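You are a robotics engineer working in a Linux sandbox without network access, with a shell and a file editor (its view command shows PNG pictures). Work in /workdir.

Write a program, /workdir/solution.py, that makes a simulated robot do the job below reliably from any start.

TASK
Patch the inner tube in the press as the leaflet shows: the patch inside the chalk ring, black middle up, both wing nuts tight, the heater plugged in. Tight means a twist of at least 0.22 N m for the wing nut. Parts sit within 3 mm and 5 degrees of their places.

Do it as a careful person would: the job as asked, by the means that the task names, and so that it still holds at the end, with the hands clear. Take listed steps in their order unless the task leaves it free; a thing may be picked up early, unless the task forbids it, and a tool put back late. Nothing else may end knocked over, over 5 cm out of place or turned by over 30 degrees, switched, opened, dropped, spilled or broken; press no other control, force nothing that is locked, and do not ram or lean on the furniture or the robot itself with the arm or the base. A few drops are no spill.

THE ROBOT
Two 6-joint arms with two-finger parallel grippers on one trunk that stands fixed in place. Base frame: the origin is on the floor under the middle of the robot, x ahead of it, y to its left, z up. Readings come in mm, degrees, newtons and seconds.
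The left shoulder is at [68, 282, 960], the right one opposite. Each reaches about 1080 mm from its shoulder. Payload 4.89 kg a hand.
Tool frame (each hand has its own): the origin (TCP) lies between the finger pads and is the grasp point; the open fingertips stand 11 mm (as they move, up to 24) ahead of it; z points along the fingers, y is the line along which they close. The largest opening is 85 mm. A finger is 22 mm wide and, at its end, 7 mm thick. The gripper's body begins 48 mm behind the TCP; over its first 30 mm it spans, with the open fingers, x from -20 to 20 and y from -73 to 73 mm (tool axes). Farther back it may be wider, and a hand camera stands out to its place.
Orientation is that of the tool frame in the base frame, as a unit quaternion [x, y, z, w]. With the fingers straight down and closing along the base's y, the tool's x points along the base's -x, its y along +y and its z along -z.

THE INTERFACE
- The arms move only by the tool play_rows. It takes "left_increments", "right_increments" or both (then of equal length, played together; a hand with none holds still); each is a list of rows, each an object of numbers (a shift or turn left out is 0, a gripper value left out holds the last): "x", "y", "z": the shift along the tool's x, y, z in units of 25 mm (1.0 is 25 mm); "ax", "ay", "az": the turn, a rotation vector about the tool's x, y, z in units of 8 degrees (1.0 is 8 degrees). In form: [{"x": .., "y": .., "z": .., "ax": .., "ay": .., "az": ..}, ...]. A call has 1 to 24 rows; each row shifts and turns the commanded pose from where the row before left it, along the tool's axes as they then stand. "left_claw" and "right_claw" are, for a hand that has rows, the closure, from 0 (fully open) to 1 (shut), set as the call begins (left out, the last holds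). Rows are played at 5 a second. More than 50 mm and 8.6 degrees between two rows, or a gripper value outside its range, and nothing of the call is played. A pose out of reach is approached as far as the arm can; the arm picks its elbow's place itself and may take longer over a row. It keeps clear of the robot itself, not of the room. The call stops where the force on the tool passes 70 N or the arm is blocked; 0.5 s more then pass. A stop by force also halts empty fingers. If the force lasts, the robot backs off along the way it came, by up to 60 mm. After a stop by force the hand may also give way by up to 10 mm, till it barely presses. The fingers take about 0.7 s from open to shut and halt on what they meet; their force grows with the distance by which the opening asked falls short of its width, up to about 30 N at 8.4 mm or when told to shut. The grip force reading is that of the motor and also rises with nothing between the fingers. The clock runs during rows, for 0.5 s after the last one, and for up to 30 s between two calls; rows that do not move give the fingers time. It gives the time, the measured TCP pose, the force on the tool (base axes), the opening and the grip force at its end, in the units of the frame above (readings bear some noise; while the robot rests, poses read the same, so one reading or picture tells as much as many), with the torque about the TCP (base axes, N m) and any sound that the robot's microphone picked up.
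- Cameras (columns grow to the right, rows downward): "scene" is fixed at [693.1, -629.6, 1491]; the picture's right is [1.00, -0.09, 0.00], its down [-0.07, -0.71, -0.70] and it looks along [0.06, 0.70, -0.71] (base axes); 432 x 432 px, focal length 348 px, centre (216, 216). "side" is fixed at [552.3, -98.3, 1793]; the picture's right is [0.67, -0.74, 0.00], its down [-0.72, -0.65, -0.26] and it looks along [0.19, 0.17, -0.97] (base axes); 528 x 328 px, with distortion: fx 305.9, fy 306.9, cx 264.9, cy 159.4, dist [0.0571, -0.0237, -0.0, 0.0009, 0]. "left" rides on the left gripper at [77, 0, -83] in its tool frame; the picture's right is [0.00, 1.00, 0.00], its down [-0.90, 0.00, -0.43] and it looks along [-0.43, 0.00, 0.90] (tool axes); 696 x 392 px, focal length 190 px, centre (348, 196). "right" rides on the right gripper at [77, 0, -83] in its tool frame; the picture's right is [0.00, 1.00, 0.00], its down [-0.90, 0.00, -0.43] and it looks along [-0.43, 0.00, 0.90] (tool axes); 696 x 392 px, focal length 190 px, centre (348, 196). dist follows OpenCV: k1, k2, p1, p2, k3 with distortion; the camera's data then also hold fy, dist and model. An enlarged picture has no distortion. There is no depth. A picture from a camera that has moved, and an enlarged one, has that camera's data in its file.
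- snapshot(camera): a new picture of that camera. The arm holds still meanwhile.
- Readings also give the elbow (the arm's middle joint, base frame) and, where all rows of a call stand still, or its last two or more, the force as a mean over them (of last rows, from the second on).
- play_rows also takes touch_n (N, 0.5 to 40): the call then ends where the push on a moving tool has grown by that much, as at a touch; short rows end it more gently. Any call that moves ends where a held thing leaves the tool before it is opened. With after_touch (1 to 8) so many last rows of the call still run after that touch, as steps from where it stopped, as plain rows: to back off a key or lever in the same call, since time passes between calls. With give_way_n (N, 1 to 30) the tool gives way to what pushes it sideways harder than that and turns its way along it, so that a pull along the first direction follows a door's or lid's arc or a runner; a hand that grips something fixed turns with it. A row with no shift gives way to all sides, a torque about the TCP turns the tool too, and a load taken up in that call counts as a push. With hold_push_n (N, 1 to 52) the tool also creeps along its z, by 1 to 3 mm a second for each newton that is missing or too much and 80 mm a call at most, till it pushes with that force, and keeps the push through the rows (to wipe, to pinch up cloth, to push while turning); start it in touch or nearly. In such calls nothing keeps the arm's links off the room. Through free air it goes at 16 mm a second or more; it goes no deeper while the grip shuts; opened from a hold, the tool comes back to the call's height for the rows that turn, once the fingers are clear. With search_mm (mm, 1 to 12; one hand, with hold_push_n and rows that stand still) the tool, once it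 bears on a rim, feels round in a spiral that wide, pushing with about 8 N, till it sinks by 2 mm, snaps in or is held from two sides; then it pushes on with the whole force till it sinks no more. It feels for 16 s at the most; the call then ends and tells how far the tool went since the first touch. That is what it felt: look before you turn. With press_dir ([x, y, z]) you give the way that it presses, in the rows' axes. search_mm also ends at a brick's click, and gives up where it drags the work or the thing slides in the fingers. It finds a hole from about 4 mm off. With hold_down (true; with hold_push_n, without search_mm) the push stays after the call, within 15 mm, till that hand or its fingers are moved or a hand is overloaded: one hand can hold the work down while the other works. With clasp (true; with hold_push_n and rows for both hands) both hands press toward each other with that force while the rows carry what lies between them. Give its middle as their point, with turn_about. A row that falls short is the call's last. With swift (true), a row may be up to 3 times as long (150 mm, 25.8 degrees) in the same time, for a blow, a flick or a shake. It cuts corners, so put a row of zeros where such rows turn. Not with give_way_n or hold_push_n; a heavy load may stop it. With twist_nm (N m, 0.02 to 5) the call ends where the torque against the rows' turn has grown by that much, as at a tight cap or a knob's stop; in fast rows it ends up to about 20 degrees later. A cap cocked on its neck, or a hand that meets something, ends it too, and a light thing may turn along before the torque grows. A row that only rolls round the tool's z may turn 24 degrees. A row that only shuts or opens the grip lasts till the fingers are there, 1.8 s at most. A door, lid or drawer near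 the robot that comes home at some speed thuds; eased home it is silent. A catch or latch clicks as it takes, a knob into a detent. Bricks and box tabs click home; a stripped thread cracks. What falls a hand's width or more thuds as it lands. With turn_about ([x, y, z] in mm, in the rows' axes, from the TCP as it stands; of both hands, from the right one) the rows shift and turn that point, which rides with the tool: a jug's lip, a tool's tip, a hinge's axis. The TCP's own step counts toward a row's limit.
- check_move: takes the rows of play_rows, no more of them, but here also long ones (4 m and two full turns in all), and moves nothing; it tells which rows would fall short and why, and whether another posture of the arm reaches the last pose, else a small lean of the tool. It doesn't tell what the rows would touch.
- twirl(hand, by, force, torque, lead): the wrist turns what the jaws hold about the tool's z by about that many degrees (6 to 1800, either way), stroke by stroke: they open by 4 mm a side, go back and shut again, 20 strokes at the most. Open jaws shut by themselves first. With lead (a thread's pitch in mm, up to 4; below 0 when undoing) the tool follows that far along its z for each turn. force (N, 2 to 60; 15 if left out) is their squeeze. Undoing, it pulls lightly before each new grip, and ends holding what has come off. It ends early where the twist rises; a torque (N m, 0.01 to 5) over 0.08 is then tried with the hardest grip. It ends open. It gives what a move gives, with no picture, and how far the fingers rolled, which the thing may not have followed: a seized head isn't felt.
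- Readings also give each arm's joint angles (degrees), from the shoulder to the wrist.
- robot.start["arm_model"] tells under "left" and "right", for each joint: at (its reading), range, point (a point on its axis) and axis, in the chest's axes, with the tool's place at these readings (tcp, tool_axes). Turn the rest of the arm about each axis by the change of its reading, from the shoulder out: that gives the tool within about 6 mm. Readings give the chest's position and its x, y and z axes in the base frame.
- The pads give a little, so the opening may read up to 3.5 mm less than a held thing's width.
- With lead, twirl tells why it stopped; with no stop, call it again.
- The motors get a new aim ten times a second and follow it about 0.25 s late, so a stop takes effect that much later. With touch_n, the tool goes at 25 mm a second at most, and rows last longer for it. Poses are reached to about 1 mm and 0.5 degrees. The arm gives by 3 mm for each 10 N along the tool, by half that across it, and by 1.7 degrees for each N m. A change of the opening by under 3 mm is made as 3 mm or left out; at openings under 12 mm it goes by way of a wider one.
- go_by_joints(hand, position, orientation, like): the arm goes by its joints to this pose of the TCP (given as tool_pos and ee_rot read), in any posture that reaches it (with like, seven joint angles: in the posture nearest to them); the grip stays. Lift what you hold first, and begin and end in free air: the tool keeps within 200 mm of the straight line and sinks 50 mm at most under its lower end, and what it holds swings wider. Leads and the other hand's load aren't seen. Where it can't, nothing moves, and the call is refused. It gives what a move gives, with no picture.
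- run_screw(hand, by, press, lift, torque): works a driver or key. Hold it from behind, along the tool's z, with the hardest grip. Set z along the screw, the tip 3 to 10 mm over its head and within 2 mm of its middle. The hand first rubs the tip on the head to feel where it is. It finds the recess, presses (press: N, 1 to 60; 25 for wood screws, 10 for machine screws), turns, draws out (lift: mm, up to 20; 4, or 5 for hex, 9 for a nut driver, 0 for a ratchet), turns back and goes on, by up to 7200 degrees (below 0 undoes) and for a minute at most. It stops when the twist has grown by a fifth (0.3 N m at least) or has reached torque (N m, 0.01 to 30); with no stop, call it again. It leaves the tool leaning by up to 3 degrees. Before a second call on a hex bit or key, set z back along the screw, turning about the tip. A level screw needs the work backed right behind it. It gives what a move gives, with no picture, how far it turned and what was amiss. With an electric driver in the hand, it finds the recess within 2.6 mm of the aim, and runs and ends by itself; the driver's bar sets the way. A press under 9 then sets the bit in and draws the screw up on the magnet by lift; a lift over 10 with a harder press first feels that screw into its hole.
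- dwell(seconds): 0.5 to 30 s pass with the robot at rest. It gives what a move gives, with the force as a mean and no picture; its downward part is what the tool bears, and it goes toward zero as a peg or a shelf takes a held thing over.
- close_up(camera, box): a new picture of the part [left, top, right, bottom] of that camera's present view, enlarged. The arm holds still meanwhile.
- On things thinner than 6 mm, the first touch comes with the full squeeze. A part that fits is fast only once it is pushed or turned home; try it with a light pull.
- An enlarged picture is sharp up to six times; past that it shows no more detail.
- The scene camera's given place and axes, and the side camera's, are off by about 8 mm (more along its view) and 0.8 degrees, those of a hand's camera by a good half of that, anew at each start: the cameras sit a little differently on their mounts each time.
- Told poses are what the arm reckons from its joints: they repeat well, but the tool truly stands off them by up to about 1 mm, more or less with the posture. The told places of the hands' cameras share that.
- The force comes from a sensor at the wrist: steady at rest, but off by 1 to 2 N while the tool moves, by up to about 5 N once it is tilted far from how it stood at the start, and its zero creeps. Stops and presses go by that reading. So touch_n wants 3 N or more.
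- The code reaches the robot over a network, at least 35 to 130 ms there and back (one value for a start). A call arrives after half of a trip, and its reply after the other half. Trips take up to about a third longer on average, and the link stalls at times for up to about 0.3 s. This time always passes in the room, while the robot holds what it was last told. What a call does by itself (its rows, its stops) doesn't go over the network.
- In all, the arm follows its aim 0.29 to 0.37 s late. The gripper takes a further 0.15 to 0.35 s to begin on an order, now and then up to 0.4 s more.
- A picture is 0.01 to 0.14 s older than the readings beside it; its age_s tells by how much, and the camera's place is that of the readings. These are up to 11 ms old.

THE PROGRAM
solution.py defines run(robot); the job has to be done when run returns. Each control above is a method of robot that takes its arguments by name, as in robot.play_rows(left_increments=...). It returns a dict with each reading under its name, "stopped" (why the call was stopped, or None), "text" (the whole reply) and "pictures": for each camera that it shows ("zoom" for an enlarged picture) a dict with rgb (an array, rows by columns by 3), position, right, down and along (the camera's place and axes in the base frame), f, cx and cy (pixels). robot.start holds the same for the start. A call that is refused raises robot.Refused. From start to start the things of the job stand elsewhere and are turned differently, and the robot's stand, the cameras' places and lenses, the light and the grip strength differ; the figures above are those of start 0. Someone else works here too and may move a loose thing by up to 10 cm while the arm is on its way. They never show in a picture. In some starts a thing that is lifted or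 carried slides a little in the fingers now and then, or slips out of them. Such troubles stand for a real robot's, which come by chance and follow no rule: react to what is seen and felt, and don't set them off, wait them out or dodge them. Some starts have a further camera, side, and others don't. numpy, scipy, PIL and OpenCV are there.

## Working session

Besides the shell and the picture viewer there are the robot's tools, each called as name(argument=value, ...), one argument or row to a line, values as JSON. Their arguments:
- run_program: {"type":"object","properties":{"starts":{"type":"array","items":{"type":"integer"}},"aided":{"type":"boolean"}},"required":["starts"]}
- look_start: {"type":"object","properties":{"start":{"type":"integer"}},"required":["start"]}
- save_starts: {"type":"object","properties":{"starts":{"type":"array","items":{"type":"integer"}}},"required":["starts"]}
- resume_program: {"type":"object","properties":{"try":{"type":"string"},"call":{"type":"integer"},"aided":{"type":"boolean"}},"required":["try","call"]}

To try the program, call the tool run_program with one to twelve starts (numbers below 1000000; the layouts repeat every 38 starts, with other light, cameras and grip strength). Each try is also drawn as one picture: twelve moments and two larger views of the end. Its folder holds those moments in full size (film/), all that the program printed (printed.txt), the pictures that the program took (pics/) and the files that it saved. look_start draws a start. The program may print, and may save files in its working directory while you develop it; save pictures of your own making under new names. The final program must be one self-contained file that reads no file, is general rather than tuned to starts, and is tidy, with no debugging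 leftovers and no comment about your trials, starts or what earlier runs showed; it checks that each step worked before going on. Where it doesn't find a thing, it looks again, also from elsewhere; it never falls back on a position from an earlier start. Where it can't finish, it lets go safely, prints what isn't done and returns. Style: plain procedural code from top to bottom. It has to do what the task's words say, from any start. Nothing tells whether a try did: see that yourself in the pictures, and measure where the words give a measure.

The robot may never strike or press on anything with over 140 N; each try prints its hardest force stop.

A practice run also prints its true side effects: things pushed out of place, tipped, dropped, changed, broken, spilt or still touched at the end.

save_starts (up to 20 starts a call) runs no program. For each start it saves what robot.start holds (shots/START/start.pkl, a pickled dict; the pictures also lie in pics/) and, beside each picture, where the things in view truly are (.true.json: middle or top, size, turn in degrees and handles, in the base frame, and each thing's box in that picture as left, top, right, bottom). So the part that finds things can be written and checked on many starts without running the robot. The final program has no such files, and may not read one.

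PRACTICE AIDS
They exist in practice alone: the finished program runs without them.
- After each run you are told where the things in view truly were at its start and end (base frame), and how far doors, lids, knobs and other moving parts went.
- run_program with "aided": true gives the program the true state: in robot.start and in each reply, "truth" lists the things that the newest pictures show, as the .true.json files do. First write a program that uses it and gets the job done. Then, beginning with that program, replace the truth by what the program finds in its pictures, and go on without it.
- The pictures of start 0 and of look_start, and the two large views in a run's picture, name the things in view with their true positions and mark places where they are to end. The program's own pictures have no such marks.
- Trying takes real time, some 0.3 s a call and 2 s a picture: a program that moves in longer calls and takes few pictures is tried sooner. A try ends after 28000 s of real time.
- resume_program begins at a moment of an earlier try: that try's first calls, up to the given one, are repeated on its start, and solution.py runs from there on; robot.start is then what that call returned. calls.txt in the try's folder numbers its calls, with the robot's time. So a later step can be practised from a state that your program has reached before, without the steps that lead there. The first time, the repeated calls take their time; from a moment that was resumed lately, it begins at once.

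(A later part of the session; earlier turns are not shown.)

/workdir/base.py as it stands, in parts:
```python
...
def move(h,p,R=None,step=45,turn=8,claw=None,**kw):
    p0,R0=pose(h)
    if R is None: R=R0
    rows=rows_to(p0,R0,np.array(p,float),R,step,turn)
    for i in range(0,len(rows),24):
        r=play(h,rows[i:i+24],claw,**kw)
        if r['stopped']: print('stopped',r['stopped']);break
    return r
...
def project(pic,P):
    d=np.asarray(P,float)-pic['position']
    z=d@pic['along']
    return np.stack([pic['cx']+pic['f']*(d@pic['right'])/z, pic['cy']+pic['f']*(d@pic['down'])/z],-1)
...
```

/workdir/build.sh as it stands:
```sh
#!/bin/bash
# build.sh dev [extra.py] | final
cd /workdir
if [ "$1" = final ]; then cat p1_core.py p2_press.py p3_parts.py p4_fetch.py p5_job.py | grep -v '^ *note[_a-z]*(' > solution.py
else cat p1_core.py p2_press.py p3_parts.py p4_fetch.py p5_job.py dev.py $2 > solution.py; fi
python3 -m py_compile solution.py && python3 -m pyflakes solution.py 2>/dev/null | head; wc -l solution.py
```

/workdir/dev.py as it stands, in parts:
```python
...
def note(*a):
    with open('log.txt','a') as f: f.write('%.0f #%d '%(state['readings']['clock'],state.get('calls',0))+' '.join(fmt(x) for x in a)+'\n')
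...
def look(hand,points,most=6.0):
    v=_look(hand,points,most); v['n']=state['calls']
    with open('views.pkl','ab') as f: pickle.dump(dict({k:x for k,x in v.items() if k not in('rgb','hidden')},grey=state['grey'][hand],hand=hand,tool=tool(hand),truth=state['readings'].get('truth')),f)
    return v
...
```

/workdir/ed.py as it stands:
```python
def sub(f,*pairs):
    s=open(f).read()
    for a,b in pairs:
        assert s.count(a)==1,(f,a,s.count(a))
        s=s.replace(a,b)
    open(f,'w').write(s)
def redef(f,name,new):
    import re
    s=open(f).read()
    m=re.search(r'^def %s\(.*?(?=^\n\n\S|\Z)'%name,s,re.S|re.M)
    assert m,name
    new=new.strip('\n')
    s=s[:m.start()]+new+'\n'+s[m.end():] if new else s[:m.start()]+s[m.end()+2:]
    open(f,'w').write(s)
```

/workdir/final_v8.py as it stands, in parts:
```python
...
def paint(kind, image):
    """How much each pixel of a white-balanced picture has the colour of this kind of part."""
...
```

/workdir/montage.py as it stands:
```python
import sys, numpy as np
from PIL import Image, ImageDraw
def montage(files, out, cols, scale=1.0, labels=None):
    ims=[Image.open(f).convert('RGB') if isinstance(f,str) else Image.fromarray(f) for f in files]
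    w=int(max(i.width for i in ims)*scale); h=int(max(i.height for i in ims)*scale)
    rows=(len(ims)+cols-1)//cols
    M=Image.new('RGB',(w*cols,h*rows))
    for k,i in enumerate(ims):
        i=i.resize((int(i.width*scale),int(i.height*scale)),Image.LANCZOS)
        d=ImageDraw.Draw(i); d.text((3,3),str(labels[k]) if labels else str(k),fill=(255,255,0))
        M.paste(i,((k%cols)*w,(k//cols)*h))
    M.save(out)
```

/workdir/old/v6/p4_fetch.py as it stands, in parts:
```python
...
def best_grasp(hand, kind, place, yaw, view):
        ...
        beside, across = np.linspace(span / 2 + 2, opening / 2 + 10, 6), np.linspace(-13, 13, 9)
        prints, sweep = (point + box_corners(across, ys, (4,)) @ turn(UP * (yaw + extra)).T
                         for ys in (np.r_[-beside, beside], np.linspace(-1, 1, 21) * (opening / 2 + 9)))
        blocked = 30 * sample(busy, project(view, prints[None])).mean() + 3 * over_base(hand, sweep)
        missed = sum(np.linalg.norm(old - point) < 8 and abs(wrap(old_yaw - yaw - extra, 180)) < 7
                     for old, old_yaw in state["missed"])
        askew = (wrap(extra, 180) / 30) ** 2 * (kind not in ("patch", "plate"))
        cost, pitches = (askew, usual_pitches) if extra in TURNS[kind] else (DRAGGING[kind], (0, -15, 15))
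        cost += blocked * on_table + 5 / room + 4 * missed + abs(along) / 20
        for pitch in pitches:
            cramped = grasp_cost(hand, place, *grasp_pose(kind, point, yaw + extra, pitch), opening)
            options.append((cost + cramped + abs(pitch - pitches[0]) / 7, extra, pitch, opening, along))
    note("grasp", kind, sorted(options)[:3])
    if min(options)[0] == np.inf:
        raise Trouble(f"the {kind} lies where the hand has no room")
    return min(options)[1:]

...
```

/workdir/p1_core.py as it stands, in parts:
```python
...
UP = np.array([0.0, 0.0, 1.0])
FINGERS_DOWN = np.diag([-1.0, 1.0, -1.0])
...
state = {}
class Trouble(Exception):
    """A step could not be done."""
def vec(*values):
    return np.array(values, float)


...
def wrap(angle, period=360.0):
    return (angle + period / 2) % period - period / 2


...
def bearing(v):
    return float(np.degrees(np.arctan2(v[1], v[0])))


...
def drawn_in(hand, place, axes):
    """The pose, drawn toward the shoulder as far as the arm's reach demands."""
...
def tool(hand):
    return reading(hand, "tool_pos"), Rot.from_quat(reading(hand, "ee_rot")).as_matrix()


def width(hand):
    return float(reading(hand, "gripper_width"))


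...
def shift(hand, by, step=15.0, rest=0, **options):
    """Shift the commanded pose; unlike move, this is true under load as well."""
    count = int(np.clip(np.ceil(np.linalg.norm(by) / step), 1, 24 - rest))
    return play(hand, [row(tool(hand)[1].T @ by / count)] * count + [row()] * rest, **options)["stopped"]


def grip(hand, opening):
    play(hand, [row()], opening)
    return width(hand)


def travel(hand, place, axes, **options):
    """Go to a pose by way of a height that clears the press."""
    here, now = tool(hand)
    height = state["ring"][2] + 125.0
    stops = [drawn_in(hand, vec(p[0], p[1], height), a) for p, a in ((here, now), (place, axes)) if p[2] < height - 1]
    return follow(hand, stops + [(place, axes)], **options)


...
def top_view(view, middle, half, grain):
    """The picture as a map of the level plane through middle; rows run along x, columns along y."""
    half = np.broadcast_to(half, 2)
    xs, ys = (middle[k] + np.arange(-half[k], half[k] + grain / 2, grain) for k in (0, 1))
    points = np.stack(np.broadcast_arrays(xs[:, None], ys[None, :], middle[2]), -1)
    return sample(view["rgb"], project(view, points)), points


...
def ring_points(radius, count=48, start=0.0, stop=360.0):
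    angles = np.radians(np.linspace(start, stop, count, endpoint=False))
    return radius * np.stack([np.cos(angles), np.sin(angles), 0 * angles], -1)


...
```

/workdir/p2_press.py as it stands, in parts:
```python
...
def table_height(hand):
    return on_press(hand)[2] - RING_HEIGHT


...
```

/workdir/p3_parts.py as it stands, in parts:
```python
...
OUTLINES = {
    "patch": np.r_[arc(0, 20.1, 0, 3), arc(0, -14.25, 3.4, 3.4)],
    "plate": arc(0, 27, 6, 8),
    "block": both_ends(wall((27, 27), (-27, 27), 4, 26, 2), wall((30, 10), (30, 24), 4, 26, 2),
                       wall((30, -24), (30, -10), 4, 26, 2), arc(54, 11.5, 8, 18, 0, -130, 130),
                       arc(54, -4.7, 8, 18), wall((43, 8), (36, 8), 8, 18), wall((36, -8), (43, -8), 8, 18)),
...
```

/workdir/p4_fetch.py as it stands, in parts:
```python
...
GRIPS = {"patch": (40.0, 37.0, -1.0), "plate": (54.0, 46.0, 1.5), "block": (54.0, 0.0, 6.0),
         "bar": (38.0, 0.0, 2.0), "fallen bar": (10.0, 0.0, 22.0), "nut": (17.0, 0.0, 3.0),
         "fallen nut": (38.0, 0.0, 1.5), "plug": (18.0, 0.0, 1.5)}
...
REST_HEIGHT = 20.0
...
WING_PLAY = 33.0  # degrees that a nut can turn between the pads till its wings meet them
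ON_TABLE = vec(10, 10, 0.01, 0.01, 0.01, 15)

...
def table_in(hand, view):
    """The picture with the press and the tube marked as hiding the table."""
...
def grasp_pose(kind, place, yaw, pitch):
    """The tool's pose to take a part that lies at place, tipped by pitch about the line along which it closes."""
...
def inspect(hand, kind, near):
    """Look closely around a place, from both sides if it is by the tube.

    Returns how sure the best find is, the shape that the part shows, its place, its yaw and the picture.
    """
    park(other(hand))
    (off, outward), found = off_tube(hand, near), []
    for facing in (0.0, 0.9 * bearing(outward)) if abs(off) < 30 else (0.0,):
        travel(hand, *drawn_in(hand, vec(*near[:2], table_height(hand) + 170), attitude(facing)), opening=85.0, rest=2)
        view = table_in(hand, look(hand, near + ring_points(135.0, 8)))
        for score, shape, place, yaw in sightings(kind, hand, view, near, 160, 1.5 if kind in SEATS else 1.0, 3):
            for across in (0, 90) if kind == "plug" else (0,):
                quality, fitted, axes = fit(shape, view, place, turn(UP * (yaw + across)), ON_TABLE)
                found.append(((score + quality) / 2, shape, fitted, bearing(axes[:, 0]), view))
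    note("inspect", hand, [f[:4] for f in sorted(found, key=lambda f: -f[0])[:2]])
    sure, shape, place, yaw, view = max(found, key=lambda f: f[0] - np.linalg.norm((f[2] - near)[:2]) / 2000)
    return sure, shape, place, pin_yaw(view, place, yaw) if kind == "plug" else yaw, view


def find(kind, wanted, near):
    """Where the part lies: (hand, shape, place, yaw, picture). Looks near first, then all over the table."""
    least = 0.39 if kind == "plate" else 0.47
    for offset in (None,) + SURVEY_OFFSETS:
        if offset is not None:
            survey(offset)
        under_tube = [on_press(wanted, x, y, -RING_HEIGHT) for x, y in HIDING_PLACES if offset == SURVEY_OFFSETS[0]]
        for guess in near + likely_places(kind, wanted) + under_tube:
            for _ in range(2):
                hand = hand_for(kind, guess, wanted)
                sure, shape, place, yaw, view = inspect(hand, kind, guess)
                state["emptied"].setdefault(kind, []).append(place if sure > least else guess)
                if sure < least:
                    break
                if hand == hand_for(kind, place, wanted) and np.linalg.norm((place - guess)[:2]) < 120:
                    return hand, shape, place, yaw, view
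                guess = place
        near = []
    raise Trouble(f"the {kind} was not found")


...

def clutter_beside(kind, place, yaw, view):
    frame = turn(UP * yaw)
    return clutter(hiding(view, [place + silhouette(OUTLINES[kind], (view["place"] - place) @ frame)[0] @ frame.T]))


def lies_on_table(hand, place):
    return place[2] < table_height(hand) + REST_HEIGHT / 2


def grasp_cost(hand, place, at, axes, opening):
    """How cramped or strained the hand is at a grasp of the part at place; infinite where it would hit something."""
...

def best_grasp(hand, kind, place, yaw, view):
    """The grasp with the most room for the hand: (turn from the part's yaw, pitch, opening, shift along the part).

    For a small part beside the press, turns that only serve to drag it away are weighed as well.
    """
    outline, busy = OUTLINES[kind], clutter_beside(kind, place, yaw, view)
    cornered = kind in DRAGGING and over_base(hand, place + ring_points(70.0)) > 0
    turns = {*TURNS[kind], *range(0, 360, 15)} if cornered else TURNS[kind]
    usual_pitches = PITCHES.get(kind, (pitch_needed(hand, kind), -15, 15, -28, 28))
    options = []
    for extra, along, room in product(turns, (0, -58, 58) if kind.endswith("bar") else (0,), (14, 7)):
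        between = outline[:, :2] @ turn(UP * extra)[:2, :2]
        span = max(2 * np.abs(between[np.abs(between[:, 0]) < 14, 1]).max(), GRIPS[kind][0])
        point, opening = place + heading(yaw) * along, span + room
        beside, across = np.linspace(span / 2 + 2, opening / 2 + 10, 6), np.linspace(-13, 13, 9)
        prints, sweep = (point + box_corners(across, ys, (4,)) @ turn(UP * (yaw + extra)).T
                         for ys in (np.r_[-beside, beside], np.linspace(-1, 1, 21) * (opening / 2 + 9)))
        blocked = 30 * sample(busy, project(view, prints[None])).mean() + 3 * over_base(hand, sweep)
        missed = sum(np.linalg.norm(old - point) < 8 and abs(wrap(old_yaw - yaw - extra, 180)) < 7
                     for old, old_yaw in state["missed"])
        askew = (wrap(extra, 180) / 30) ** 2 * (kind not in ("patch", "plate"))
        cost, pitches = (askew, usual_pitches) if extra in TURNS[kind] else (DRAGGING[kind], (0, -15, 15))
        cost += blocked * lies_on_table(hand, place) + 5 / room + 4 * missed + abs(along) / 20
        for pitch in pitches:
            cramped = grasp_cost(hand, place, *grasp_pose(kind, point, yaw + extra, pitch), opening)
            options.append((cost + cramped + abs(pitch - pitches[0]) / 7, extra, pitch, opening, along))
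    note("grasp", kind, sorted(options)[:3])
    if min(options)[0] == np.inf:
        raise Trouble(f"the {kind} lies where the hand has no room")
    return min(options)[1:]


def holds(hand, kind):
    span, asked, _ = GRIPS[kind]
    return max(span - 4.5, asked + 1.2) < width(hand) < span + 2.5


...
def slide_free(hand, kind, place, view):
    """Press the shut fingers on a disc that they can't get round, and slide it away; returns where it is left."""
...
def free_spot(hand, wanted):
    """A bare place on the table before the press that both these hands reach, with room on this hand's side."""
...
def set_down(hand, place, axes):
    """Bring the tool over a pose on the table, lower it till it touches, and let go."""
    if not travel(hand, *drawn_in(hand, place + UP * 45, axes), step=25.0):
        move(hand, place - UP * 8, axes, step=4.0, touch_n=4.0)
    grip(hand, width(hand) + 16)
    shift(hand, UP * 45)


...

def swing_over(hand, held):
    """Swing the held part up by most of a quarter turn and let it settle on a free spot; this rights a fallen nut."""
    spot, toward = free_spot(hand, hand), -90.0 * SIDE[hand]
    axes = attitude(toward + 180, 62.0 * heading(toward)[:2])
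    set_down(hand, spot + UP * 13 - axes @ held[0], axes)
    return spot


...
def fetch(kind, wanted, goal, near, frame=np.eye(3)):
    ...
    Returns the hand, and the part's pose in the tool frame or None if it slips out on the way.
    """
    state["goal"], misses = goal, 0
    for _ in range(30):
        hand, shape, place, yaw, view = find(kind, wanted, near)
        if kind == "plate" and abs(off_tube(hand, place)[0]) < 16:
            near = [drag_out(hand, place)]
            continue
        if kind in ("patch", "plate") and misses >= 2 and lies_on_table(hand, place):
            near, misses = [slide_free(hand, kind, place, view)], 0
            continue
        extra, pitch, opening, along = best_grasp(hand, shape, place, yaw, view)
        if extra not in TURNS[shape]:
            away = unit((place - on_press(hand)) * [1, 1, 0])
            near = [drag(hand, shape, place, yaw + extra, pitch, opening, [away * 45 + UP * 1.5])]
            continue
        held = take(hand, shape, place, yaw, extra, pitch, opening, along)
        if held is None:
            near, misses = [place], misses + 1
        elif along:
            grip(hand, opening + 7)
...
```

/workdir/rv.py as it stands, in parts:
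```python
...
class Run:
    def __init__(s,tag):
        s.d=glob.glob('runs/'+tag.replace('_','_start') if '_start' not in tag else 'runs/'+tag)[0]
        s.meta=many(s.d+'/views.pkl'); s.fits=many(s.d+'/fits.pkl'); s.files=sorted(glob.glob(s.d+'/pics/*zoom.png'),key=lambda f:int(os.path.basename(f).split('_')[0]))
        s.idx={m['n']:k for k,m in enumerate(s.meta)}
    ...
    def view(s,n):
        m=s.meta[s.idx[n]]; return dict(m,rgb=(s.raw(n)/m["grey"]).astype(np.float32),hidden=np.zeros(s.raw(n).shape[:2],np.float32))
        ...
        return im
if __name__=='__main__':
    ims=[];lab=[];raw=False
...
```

```bash
cd /workdir; python3 - <<'E'
import glob,re,collections
c=collections.Counter(); n=0; ex=[]
for d in sorted(glob.glob('runs/0[3-7]*')):
    r=int(d[5:8])
    if r not in (36,37,38,39,40,41,42,43,44,45,46,47,48,49,50,51,58,63,64,66,75): continue
    try: L=open(d+'/log.txt').read().split('\n')
    except: continue
    if any('DROP' in l for l in L) or not any('STEP patch' in l for l in L): continue
    n+=1; step=None
    for l in L:
        if ' STEP ' in l: step=l.split('STEP')[1].strip()
        if ' stopped ' in l and 'touch' not in l:
            c[step,l.split('stopped')[1][:50]]+=1
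            if step in('patch','plate'): ex.append((d,l[:170]))
print(n); [print(k,v) for k,v in sorted(c.items(),key=str)]; [print(*e) for e in ex]
E
for s in 160 163 165 169 173 179 182; do echo == $s; grep -A1 "DROP" runs/083_start$s/log.txt | grep -v "^--" | cut -c1-110; grep where runs/083_start$s/log.txt | tail -1; done; for s in 162 167 188; do echo == $s; grep -A1 "DROP" runs/083_start$s/log.txt | grep -v "^--" | cut -c1-110; done
```

```text
99
('bar', ' ') 17
('block', ' ') 6
('patch', ' ') 3
('plate', ' ') 6
('wing nuts', ' ') 9
runs/036_start13 109 #67 stopped stopped in row 1 (right hand): the held thing left the tool; the commanded pose is now the [705.3 -82.2 821.7] [-0.40 -0.10 -0.50]
runs/036_start5 73 #44 stopped stopped in row 3 (right hand): the held thing left the tool; the commanded pose is now the [603.7 -70.8 818.9] [0.90 -0.30 -0.80]
runs/036_start9 102 #66 stopped stopped in row 3 (right hand): the held thing left the tool; the commanded pose is now the [633.7 -78.7 805.2] [0.10 -0.20 1.00]
runs/037_start26 80 #45 stopped stopped in row 5 (right hand): the held thing left the tool; the commanded pose is now the [726.8 -39.5 904.5] [-0.40 0.50 -0.20]
runs/037_start32 109 #69 stopped stopped in row 5 (right hand): the held thing left the tool; the commanded pose is now the [647.5 -29.0 905.4] [0.70 -0.50 0.30]
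runs/050_start84 113 #67 stopped stopped in row 9 (right hand): the held thing left the tool; the commanded pose is now the [830.3 -62.8 906.0] [0.10 0.00 0.00]
runs/051_start92 74 #43 stopped stopped in row 8 (right hand): the held thing left the tool; the commanded pose is now the [680.9 -69.6 906.6] [-0.20 0.30 0.00]
runs/058_start108 106 #66 stopped stopped in row 3 (right hand): the held thing left the tool; the commanded pose is now the [643.7 -26.5 816.3] [0.40 0.10 -0.10]
runs/064_start132 165 #89 stopped stopped in row 17 (left hand): the held thing left the tool; the commanded pose is now the [729.5 80.7 809.8] [0.30 0.50 0.90]
== 160
80 #47 DROP patch [-78.2 130.4 52.7]
81 #50   where patch (((-87 137 -21) 36))
    r=_find(kind,*a); note('FOUND',kind,r[2]-state['ring']); note_where(kind); return r
== 163
81 #47 DROP patch [-25.6 80.3 36.8]
82 #50   where patch (((-62 98 -30) 154))
    r=_find(kind,*a); note('FOUND',kind,r[2]-state['ring']); note_where(kind); return r
== 165
82 #47 DROP patch [-95.6 132.9 50.5]
84 #50   where patch (((-99 137 -34) 14))
110 #69 DROP patch [-97.9 135.6 37.8]
111 #72   where patch (((-101 137 -34) 14))
137 #91 DROP patch [-18.8 60.1 39.6]
139 #94   where patch (((-28 73 3) 3))
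<run_path>.Trouble: the patch lies where the hand has no room
== 169
80 #47 DROP patch [-132.4 80.0 50.8]
82 #50   where patch (((-129 80 -39) 0))
106 #69 DROP patch [-46.6 79.7 36.6]
108 #72   where patch (((-68 94 -29) 31))
135 #92 DROP patch [-30.1 82.0 36.6]
137 #95   where patch (((-40 104 -26) 136))
    r=_find(kind,*a); note('FOUND',kind,r[2]-state['ring']); note_where(kind); return r
== 173
82 #47 DROP patch [-154.1 97.8 56.7]
83 #50   where patch (((-167 115 -27) 38))
542 #365   where patch (((-184 150 -28) 35))
== 179
76 #45 DROP patch [-19.3 60.0 36.0]
78 #48   where patch (((-23 71 3) 0))
    r=_find(kind,*a); note('FOUND',kind,r[2]-state['ring']); note_where(kind); return r
== 182
78 #47 DROP patch [-82.5 111.3 50.5]
79 #50   where patch (((-66 117 -33) 16))
156 #107 DROP patch [-19.9 61.0 36.6]
157 #110   where patch (((-28 70 3) 0))
<run_path>.Trouble: the patch lies where the hand has no room
== 162
86 #47 DROP patch [-165.6 16.7 56.4]
88 #50   where patch (((-165 16 -19) 0))
113 #69 DROP patch [-165.4 15.9 55.7]
115 #72   where patch (((-166 16 -19) 0))
137 #88 DROP patch [-166.5 15.2 56.2]
138 #91   where patch (((-166 16 -19) 0))
199 #135 DROP plate [-100.0 171.2 38.0]
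201 #138   where plate (((-104 185 -36) 0))
232 #160 DROP plate [-77.5 134.5 39.5]
233 #163   where plate (((-66 156 -36) 0))
256 #179 DROP plate [-46.1 117.8 37.8]
258 #182   where plate (((-51 119 -36) 0))
== 167
78 #47 DROP patch [-19.3 60.3 38.5]
80 #50   where patch (((-18 62 3) 5))
210 #173 DROP plate [-60.8 145.4 40.2]
212 #176   where plate (((-55 144 -36) 0))
235 #195 DROP plate [-45.0 123.4 38.7]
236 #198   where plate (((-49 124 -36) 0))
322 #255 DROP plate [-59.0 157.8 37.3]
323 #258   where plate (((-57 156 -36) 0))
== 188
81 #47 DROP patch [-86.7 139.5 48.2]
82 #50   where patch (((-94 146 -39) 0))
102 #66 DROP patch [-94.3 146.3 35.7]
104 #69   where patch (((-94 146 -39) 0))
128 #88 DROP patch [-43.8 96.2 37.0]
129 #91   where patch (((-66 108 -32) 18))
251 #182 DROP plate [-25.2 79.8 40.1]
252 #185   where plate (((-37 119 -18) 47))
347 #238 DROP plate [-50.2 107.4 38.4]
348 #241   where plate (((-25 149 -16) 125))
418 #277 DROP plate [-70.8 154.9 39.1]
420 #280   where plate (((-57 156 -36) 180))
```

```bash
cd /workdir && cat p3_parts.py; sed -n '/^def paint/,/^def /p' p2_press.py
```

```text
# ---------------------------------------------------------------- the loose parts

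def arc(x, radius, low, high, bevel=0.0, start=0.0, stop=360.0):
    """Outline rows (x, y, normal x, normal y, low, high, bevel) of a round wall; a radius below 0 is a hole."""
    count = max(3, int(abs(radius) * np.radians(stop - start) / 1.5))
    gap = (stop - start) / count / 2
    spokes = ring_points(1.0, count, start + gap, stop + gap)[:, :2]
    return np.c_[[x, 0] + abs(radius) * spokes, np.sign(radius) * spokes, np.tile([low, high, bevel], (count, 1))]


def wall(a, b, low, high, bevel=0.0):
    """Outline rows of a straight wall that faces to the right of the way from a to b."""
    along = np.subtract(b, a)
    count = max(2, int(np.linalg.norm(along) / 1.5))
    points = a + along * ((np.arange(count) + 0.5) / count)[:, None]
    return np.c_[points, np.tile([*unit(vec(along[1], -along[0])), low, high, bevel], (count, 1))]


def both_ends(*pieces):
    half = np.concatenate(pieces)
    return np.r_[half, half * [-1, -1, -1, -1, 1, 1, 1]]


def both_sides(*pieces):
    half = np.concatenate(pieces)
    return np.r_[half, half * [1, -1, 1, -1, 1, 1, 1]]


WING = [(0, 7.5), (9, 11), (10.5, 15.5), (7.5, 19.3), (3.5, 18.3), (-6, 8.5), (-10, 8.5)]
OUTLINES = {
    "patch": np.r_[arc(0, 20.1, 0, 3), arc(0, -14.25, 3.4, 3.4)],
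    "plate": arc(0, 27, 6, 8),
    "block": both_ends(wall((27, 27), (-27, 27), 4, 26, 2), wall((30, 10), (30, 24), 4, 26, 2),
                       wall((30, -24), (30, -10), 4, 26, 2), arc(54, 11.5, 8, 18, 0, -130, 130),
                       arc(54, -4.7, 8, 18), wall((43, 8), (36, 8), 8, 18), wall((36, -8), (43, -8), 8, 18)),
    "bar": both_ends(wall((66, 19), (-66, 19), 0, 10), wall((68, -18), (68, 18), 0, 10),
                     arc(54, -5.2, 0, 10), arc(0, -13, 0, 10, 0, -90, 90)),
    "fallen bar": both_ends(wall((66, 5), (-66, 5), 0, 38), wall((68, -4), (68, 4), 0, 38)),
    "nut": both_ends(arc(0, 8.5, 0, 10, 0, 20, 160), arc(0, -4.25, 0, 10, 0, -90, 90),
                     wall((18, 1.5), (12, 1.5), 9, 19), wall((12, -1.5), (18, -1.5), 9, 19),
                     wall((19.5, -1.2), (19.5, 1.2), 12, 20, 3.5)),
    "fallen nut": both_sides(wall((0, 0), (0, 7), 2, 15), wall((-10, 8), (-10, 0), 2, 15),
                             *[wall(a, b, 7, 10) for a, b in zip(WING, WING[1:])]),
    "plug": both_ends(wall((11.5, 9), (-11.5, 9), 0, 18, 2.5), wall((14, -6.5), (14, 6.5), 0, 18, 2.5)),
}
SYMMETRY = {"patch": 1, "plate": 1, "fallen nut": 360}
FACE = {"patch": 3.0, "plate": 8.0, "block": 20.0, "bar": 10.0, "fallen bar": 19.0,
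        "nut": 10.0, "fallen nut": 9.0, "plug": 14.0}


def ramp(values, low, high):
    return np.clip((values - low) / (high - low), 0, 1)


def paint(kind, image):
    """How much each pixel of a white-balanced picture has the colour of this kind of part."""
    red, green, blue = np.moveaxis(image, -1, 0) / (cv2.dilate(image.max(-1), np.ones((3, 3))) + 0.1)
    light = np.log(np.maximum(image.min(-1), 0.05))
    yellow = ramp(green - blue, 0.04, 0.6) * ramp(red - green, 0.5, 0.35) * ramp(green - red, 0.1, 0.0)
    return {"patch": ramp(red - green, 0.2, 0.6) * ramp(green - blue, 0.0, 0.1),
            "plate": np.maximum(light, -0.9) * 1.5,
            "block": ramp(red - green, 0.05, 0.6) * ramp(green - blue, 0.2, 0.1),
            "bar": ramp(blue - red, 0.06, 0.6),
            "nut": np.maximum(yellow, ramp(light, 0.2, 0.6)),
            "plug": np.maximum(yellow, ramp(light, 0.4, 0.7) * ramp(green - blue, 0.02, 0.1)),
            "press": ramp(green - np.maximum(red, blue), 0.03, 0.12)}[kind.split()[-1]].astype(np.float32)


def share_of_outline(matched, in_sight):
    """How well an outline matches; where it is out of sight, it counts only a little against it."""
    return matched / (0.3 + 0.7 * in_sight)


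def candidates(kind, view, middle, half, grain, most=4):
    """Places on the level plane through middle that match the part's outline, best first: (score, place, yaw)."""
    outline = OUTLINES[kind]
    radius = int(np.abs(outline[:, :2]).max() * 1.1 / grain) + 2
    image, points = top_view(view, middle + UP * FACE[kind], half, grain)
    smooth = cv2.GaussianBlur(np.maximum(paint(kind, image), -0.3), (0, 0), 1.0)
    hidden = cv2.dilate(sample(view["hidden"], project(view, points)), np.ones((3, 3)))
    pictured = cv2.erode((image.max(2) > 0).astype(np.uint8), np.ones((7, 7)))
    slopes = np.array(np.gradient(smooth)) * (1 - hidden) * pictured
    slopes /= np.hypot(*slopes) + 0.06
    best, best_yaw = np.zeros(smooth.shape, np.float32), np.zeros(smooth.shape)
    for yaw in range(0, SYMMETRY.get(kind, 180), 3 if radius * grain > 50 else 10):
        spin = turn(UP * yaw)[:2, :2]
        cells = tuple(np.round(outline[:, :2] @ spin.T / grain).astype(int).T + radius)
        means = []
        for layer, weights in zip((*slopes, hidden), (*(-spin @ outline[:, 2:4].T), 1.0)):
            kernel = np.zeros((2 * radius + 1,) * 2, np.float32)
            np.add.at(kernel, cells, weights / len(outline))
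            means.append(cv2.filter2D(layer, -1, kernel, borderType=cv2.BORDER_CONSTANT))
        score = share_of_outline(means[0] + means[1], 1 - means[2])
        best_yaw[score > best] = yaw
        best = np.maximum(best, score)
    found = []
    for _ in range(most):
        peak = np.unravel_index(best.argmax(), best.shape)
        found.append((float(best[peak]), points[peak] - UP * FACE[kind], float(best_yaw[peak])))
        best[np.linalg.norm(points - points[peak], axis=-1) < max(12, 0.6 * radius * grain)] = 0
    return found


def silhouette(outline, eye):
    """Where the walls of an outline end as seen from eye, and the outward directions there."""
    normal, (low, high, bevel) = outline[:, 2:4], outline[:, 4:].T
    out, rise = ((eye[:2] - outline[:, :2]) * normal).sum(1), eye[2] - (low + high) / 2
    outward = np.c_[normal * rise[:, None], -out] / np.hypot(out, rise)[:, None]
    corner = np.c_[outline[:, :2] - normal * bevel[:, None], np.where(out < 0, high - bevel, low + bevel)]
    return corner + outward * (bevel[:, None] - 0.25), outward


def fit(kind, view, place, axes, freedom):
    """Pull a part's outline onto the picture's edges; freedom is how far it may shift and turn along its own axes.

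    Returns the share of the outline that lies on an edge, and the pose.
    """
    def posed(x):
        return place + axes @ (x * freedom)[:3], axes @ turn((x * freedom)[3:])

    def pixels(x, points):
        origin, frame = posed(x)
        return project(view, origin + points @ frame.T)

    image, x = cv2.GaussianBlur(paint(kind, view["rgb"]), (0, 0), 0.8), np.zeros(6)
    for span in [9.0] * (kind == "fallen bar") + [5.0, 2.5, 1.2]:
        origin, frame = posed(x)
        points, outward = silhouette(OUTLINES[kind], (view["place"] - origin) @ frame)
        in_sight = sample(view["hidden"], pixels(x, points[None]))[0] < 0.5
        steps = np.arange(-span - 0.6, span + 0.61, 0.15)
        path = pixels(x, points[:, None] + outward[:, None] * steps[:, None])
        profile = sample(image, path, cv2.BORDER_REPLICATE)
        drop, steps = profile[:, :-8] - profile[:, 8:], steps[4:-4]
        peak = (drop * (1 - 0.5 * (steps / span) ** 2)).argmax(1)
        strength = drop[np.arange(len(peak)), peak]
        weight = np.maximum(drop - 0.6 * strength[:, None], 0) * (np.abs(steps - steps[peak, None]) < 1.0)
        seen = in_sight & (strength > 0.12) & ((path > 0) & (path < image.shape[::-1])).all((1, 2))
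        if seen.sum() < 8:
            return 0.0, place, axes
        offset = weight[seen] @ steps / weight[seen].sum(1)
        points, outward = points[seen], outward[seen]
        target = pixels(x, points + outward * offset[:, None])
        across = pixels(x, points + outward) - pixels(x, points)
        across /= (across ** 2).sum(1, keepdims=True)

        def misses(x):
            return ((pixels(x, points) - target) * across).sum(1)

        for _ in range(6):
            miss = misses(x)
            slope = np.stack([(misses(x + 0.01 * e) - miss) / 0.01 for e in np.eye(6)])
            trust = 1 / (1 + (miss / (0.25 * span)) ** 2) ** 2 / (0.4 * span) ** 2
            x = x - np.linalg.solve(slope * trust @ slope.T + np.eye(6), slope * trust @ miss + x)
    return share_of_outline((np.abs(misses(x)) < 0.6).sum() / len(seen), in_sight.mean()), *posed(x)
```

```bash
cd /workdir; cat rv.py; cat > t_orange.py <<'E'
import glob,pickle,numpy as np,cv2
from PIL import Image
from montage import montage
exec(open('final_v8.py').read())
def views(d):
    V=[]; f=open(d+'/views.pkl','rb')
    try:
        while 1: V.append(pickle.load(f))
    except EOFError: pass
    Z=sorted(glob.glob(d+'/pics/*_zoom.png'))
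    return [dict(v,file=z) for v,z in zip(V,Z)]
def load(v):
    rgb=np.array(Image.open(v['file']).convert('RGB'))
    return dict(v,raw=rgb,rgb=(rgb/v['grey']).astype(np.float32),hidden=np.zeros(rgb.shape[:2],np.float32))
if __name__=='__main__':
    ims=[];ls=[]
    for s in (160,163,165,169,173,179):
        d='runs/083_start%d'%s; L=open(d+'/log.txt').read().split('\n')
        k=max(i for i,l in enumerate(L) if 'DROP' in l); n=int([l for l in L[k:] if ' inspect ' in l][0].split()[1][1:])
        v=load([v for v in views(d) if v['n']==n][0])
        ims+=[v['raw'],np.repeat((paint('patch',v['rgb'])*255).astype(np.uint8)[...,None],3,2)]; ls+=[s,s]
    montage(ims,'m_orange.png',4,0.5,ls)
E
python3 t_orange.py
```

```text
"""offline access to a run's views and fits"""
import glob,pickle,json,sys,os
import numpy as np,cv2
from PIL import Image
from montage import montage
exec(open('p1_core.py').read()+open('p2_press.py').read()+open('p3_parts.py').read()+open('p4_fetch.py').read()+open('p5_job.py').read())
np.set_printoptions(precision=2,suppress=True,linewidth=200)
def note(*a): pass
def many(f):
    out=[]
    if not os.path.exists(f): return out
    with open(f,'rb') as h:
        while True:
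            try: out.append(pickle.load(h))
            except EOFError: return out
class Run:
    def __init__(s,tag):
        s.d=glob.glob('runs/'+tag.replace('_','_start') if '_start' not in tag else 'runs/'+tag)[0]
        s.meta=many(s.d+'/views.pkl'); s.fits=many(s.d+'/fits.pkl'); s.files=sorted(glob.glob(s.d+'/pics/*zoom.png'),key=lambda f:int(os.path.basename(f).split('_')[0]))
        s.idx={m['n']:k for k,m in enumerate(s.meta)}
    def raw(s,n): return np.array(Image.open(s.files[s.idx[n]]).convert('RGB'))
    def view(s,n):
        m=s.meta[s.idx[n]]; return dict(m,rgb=(s.raw(n)/m["grey"]).astype(np.float32),hidden=np.zeros(s.raw(n).shape[:2],np.float32))
    def overlay(s,n,kind=None,pose=None,size=300):
        v=s.view(n); im=s.raw(n)
        if pose is None:
            F=[f for f in s.fits if f['n']==n]
            if not F: return cv2.resize(im,(size*696//392,size))[:,size*152//392:][:,:size].copy()
            f=max(F,key=lambda f:f['result'][0]); kind=f['kind']; pose=f['result'][1:]
        p,A=pose; px=project(v,p+silhouette(OUTLINES[kind],(v['place']-p)@A)[0]@A.T)
        mid=(px.max(0)+px.min(0))/2; h=max((px.max(0)-px.min(0)).max()/2*1.25,60); sc=size/2/h
        im=cv2.warpAffine(im,np.array([[sc,0,size/2-(mid[0]-.5)*sc],[0,sc,size/2-(mid[1]-.5)*sc]]),(size,size))
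        for a in (px-mid)*sc+size/2: cv2.circle(im,tuple(int(c*16) for c in a),14,(0,255,0),-1,shift=4)
        return im
if __name__=='__main__':
    ims=[];lab=[];raw=False
    for a in sys.argv[1:]:
        if a=='raw': raw=True
        elif '_' in a: R=Run(a); t=a
        else: ims.append(R.raw(int(a)) if raw else R.overlay(int(a))); lab.append(t+' '+a)
    montage(ims,'m1.png',min(len(ims),2 if raw else 4),0.8 if raw else 1.0,lab)
```

View /workdir/m_orange.png

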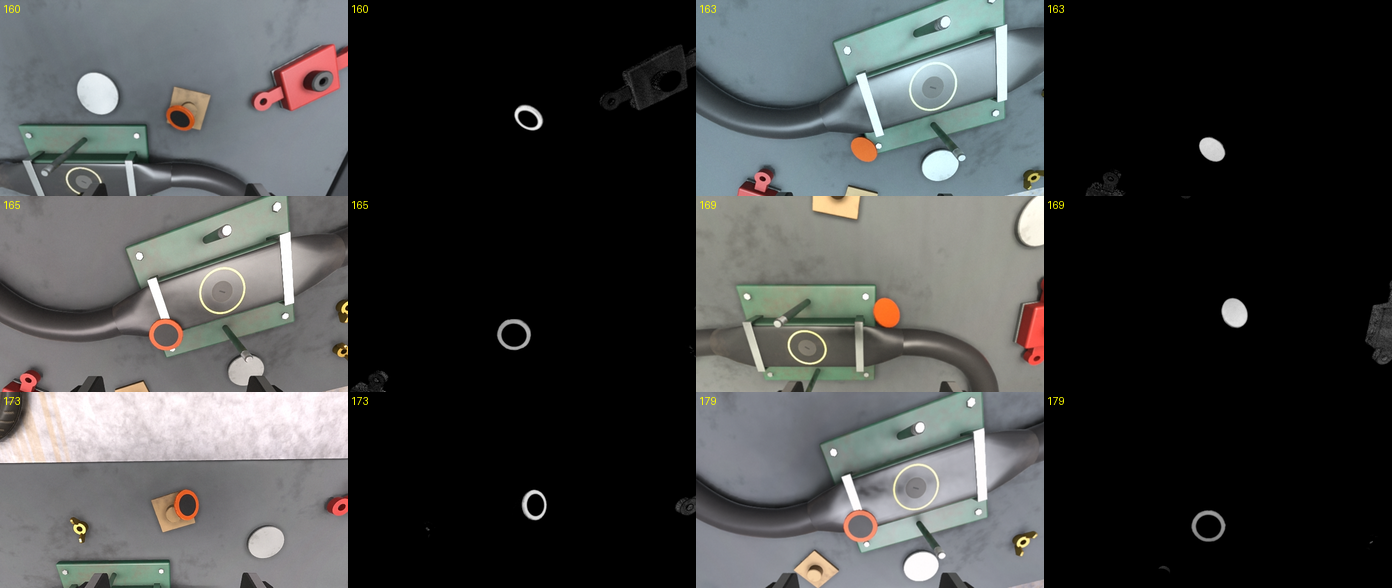

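```bash
cd /workdir && python3 - <<'E'
from ed import *
sub('p3_parts.py',('''def silhouette(outline, eye):''','''def orange_disc(view, near):
    """The patch by its colour, however it leans: its middle, the bearing of its slope and its breadth; or None."""
    grain, diameter = 0.5, 2 * OUTLINES["patch"][:, 0].max()
    image, points = top_view(view, near, 160, grain)
    orange = cv2.GaussianBlur(paint("patch", image), (0, 0), 1.0)
    mask = (orange > max(0.55 * orange.max(), 0.33)).astype(np.uint8)
    for edge in cv2.findContours(mask, cv2.RETR_EXTERNAL, cv2.CHAIN_APPROX_NONE)[0]:
        m = cv2.moments(cv2.convexHull(edge))
        spread, ways = np.linalg.eigh(vec([m["mu02"], m["mu11"]], [m["mu11"], m["mu20"]]) / max(m["m00"], 1))
        breadth, length = 4 * grain * np.sqrt(np.abs(spread))
        if 34 < length < 56 and breadth > 10:
            ray = points[0, 0] + vec(m["m01"], m["m10"], 0) * grain / m["m00"] - view["place"]
            return view["place"] + ray * diameter / length, bearing(ways[:, 0]), breadth * diameter / length
    return None


def silhouette(outline, eye):'''))
E
cat > t_orange.py <<'E'
from rv import *
import re
for d in sorted(glob.glob('runs/083_*')):
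    R=Run(d[5:]); err=[]; none=0; false=0
    for m in R.meta[14:]:
        v=R.view(m['n']); ray=v['axes']@np.r_[((348,196)-v['centre'])/v['f'],1]; near=v['place']+ray*(740-v['place'][2])/ray[2]
        if abs(m['tool'][0][2]-910)>3: continue
        T=[np.array(t['centre']) for t in m['truth'] or [] if t['name']=='rubber patch']
        r=orange_disc(v,near)
        inview=bool(T) and (np.abs(project(v,T[0])-(348,196))<(310,160)).all()
        if r is None: none+=inview
        elif not T or np.linalg.norm(r[0]-T[0])>40: false+=1
        else: err.append(r[0]-T[0])
    e=np.array(err); print(d[-3:],len(e),'missed',none,'false',false,'median',np.median(e,0),'min',e.min(0),'max',e.max(0))
E
python3 t_orange.py
```

```text
160 19 missed 0 false 0 median [-0.72 -0.32  0.04] min [-3.18 -2.35 -3.52] max [3.54 2.09 5.65]
162 8 missed 1 false 0 median [0.19 2.47 0.6 ] min [-3.24 -0.34 -0.77] max [1.11 9.47 7.29]
163 11 missed 9 false 0 median [-0.96 -0.62  4.26] min [-15.16  -2.15 -13.05] max [10.45  2.73 22.25]
165 23 missed 0 false 0 median [ 0.15 -0.42 -1.89] min [-3.05 -0.91 -5.6 ] max [ 1.33  0.72 -0.67]
167 4 missed 2 false 1 median [-6.27  8.64 10.51] min [-7.11  0.69 -1.58] max [ 0.12  9.82 12.02]
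169 13 missed 2 false 0 median [-0.37  0.32  7.1 ] min [-19.01  -7.01  -3.94] max [ 4.43  1.35 26.02]
173 31 missed 0 false 0 median [-1.72 -0.54  5.86] min [-6.4  -1.13 -4.  ] max [ 0.85  2.08 15.94]
179 10 missed 0 false 0 median [-0.9  -0.33 -4.52] min [-2.86 -1.54 -6.34] max [1.74 1.59 3.06]
182 12 missed 0 false 0 median [ 0.37  0.17 -3.93] min [ -7.74  -2.79 -10.66] max [1.79 1.21 5.06]
188 18 missed 5 false 0 median [-1.11  0.25  0.46] min [ -6.82 -10.88 -10.97] max [ 1.86 10.33 12.6 ]
```

```bash
cd /workdir && python3 - <<'E'
from ed import *
sub('p4_fetch.py',
('''    note("inspect", hand,''','''        disc = orange_disc(view, near) if kind == "patch" else None
        if disc is not None:
            found.append((SURE_ENOUGH + 0.01, "stray patch", *disc[:2], view))
    note("inspect", hand,'''),
('least = 0.39 if kind == "plate" else 0.47','least = SURE_ENOUGH - 0.08 * (kind == "plate")'),
('''ON_TABLE = vec(''','''SURE_ENOUGH = 0.47
ON_TABLE = vec('''),
('''        missed = sum(np.linalg.norm(old - point) < 8 and abs(wrap(old_yaw - yaw - extra, 180)) < 7
                     for old, old_yaw in state["missed"])
''',''),
('5 / room + 4 * missed + abs','5 / room + 4 * misses_at(point, yaw + extra) + abs'),
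('''def best_grasp(hand, kind, place, yaw, view):''','''def misses_at(place, yaw):
    return sum(np.linalg.norm(old - place) < 8 and abs(wrap(turned - yaw, 180)) < 7 for old, turned in state["missed"])


def best_grasp(hand, kind, place, yaw, view):'''),
('''    For a small part beside the press, turns that only serve to drag it away are weighed as well.
''','''    For a small part beside the press, turns that only serve to drag it away are weighed as well.
    Returns None where the hand has no room at all.
'''),
('''    if min(options)[0] == np.inf:
        raise Trouble(f"the {kind} lies where the hand has no room")
    return min(options)[1:]''','''    return min(options)[1:] if min(options)[0] < np.inf else None'''),
('''def swing_over(hand, held):''','''def lay_flat(hand, near):
    """Take the patch from where it leans or lodges, by its level diameter, to bare table; returns where it is left."""
    def cost(yaw, pitch):
        cramped = grasp_cost(hand, place, *grasp_pose("patch", place, yaw, pitch), opening)
        askew = (span - breadth) * np.sin(np.radians(yaw - slope)) ** 2
        return min(cramped, 99) + 3 * askew + abs(pitch) / 7 + 4 * misses_at(place, yaw)

    span, asked, _ = GRIPS["patch"]
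    opening, eye = span + 10, vec(*near[:2], table_height(hand) + 240)
    travel(hand, *drawn_in(hand, eye - FINGERS_DOWN @ state["camera"][hand]["place"], FINGERS_DOWN), rest=2)
    view = table_in(hand, look(hand, near + ring_points(95.0, 8)))
    disc = orange_disc(view, near)
    note("stray", disc)
    if disc is None:
        return near
    place, slope, breadth = disc
    yaw, pitch = min(product(range(0, 360, 10), (0, -15, 15)), key=lambda option: cost(*option))
    at, axes = grasp_pose("patch", place, yaw, pitch)
    travel(hand, *drawn_in(hand, at + UP * 45, axes), opening=opening, rest=2)
    move(hand, at - UP * 9, axes, step=4.0, touch_n=4.0)
    grip(hand, asked)
    note("stray gripped", yaw, pitch, cost(yaw, pitch), tool(hand)[0] - at, width(hand))
    shift(hand, UP * 45, rest=1)
    if holds(hand, "patch"):
        spot = free_spot(hand, hand)
        set_down(hand, *grasp_pose("patch", spot, yaw, pitch))
        return spot
    state["missed"].append((place, yaw))
    return slide_free(hand, "patch", vec(*place[:2], table_height(hand)), view)


def swing_over(hand, held):'''),
('''        if kind in ("patch", "plate") and misses >= 2 and lies_on_table(hand, place):
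            near, misses = [slide_free(hand, kind, place, view)], 0
            continue
        extra, pitch, opening, along = best_grasp(hand, shape, place, yaw, view)
''','''        grasp = best_grasp(hand, shape, place, yaw, view) if shape in GRIPS else None
        if kind in ("patch", "plate") and (grasp is None or misses == 2):
            near, misses = [lay_flat(hand, place) if kind == "patch" else slide_free(hand, kind, place, view)], 0
            continue
        if grasp is None:
            raise Trouble(f"the {kind} lies where the hand has no room")
        extra, pitch, opening, along = grasp
'''),
('''def lies_on_table(hand, place):
    return place[2] < table_height(hand) + REST_HEIGHT / 2


''',''),
('''clutter_beside(kind, place, yaw, view)
    cornered''','''clutter_beside(kind, place, yaw, view)
    on_table = place[2] < table_height(hand) + REST_HEIGHT / 2
    cornered'''),
('blocked * lies_on_table(hand, place)','blocked * on_table'))
E
./build.sh dev x_drop4.py
```

```text
1659 solution.py
```

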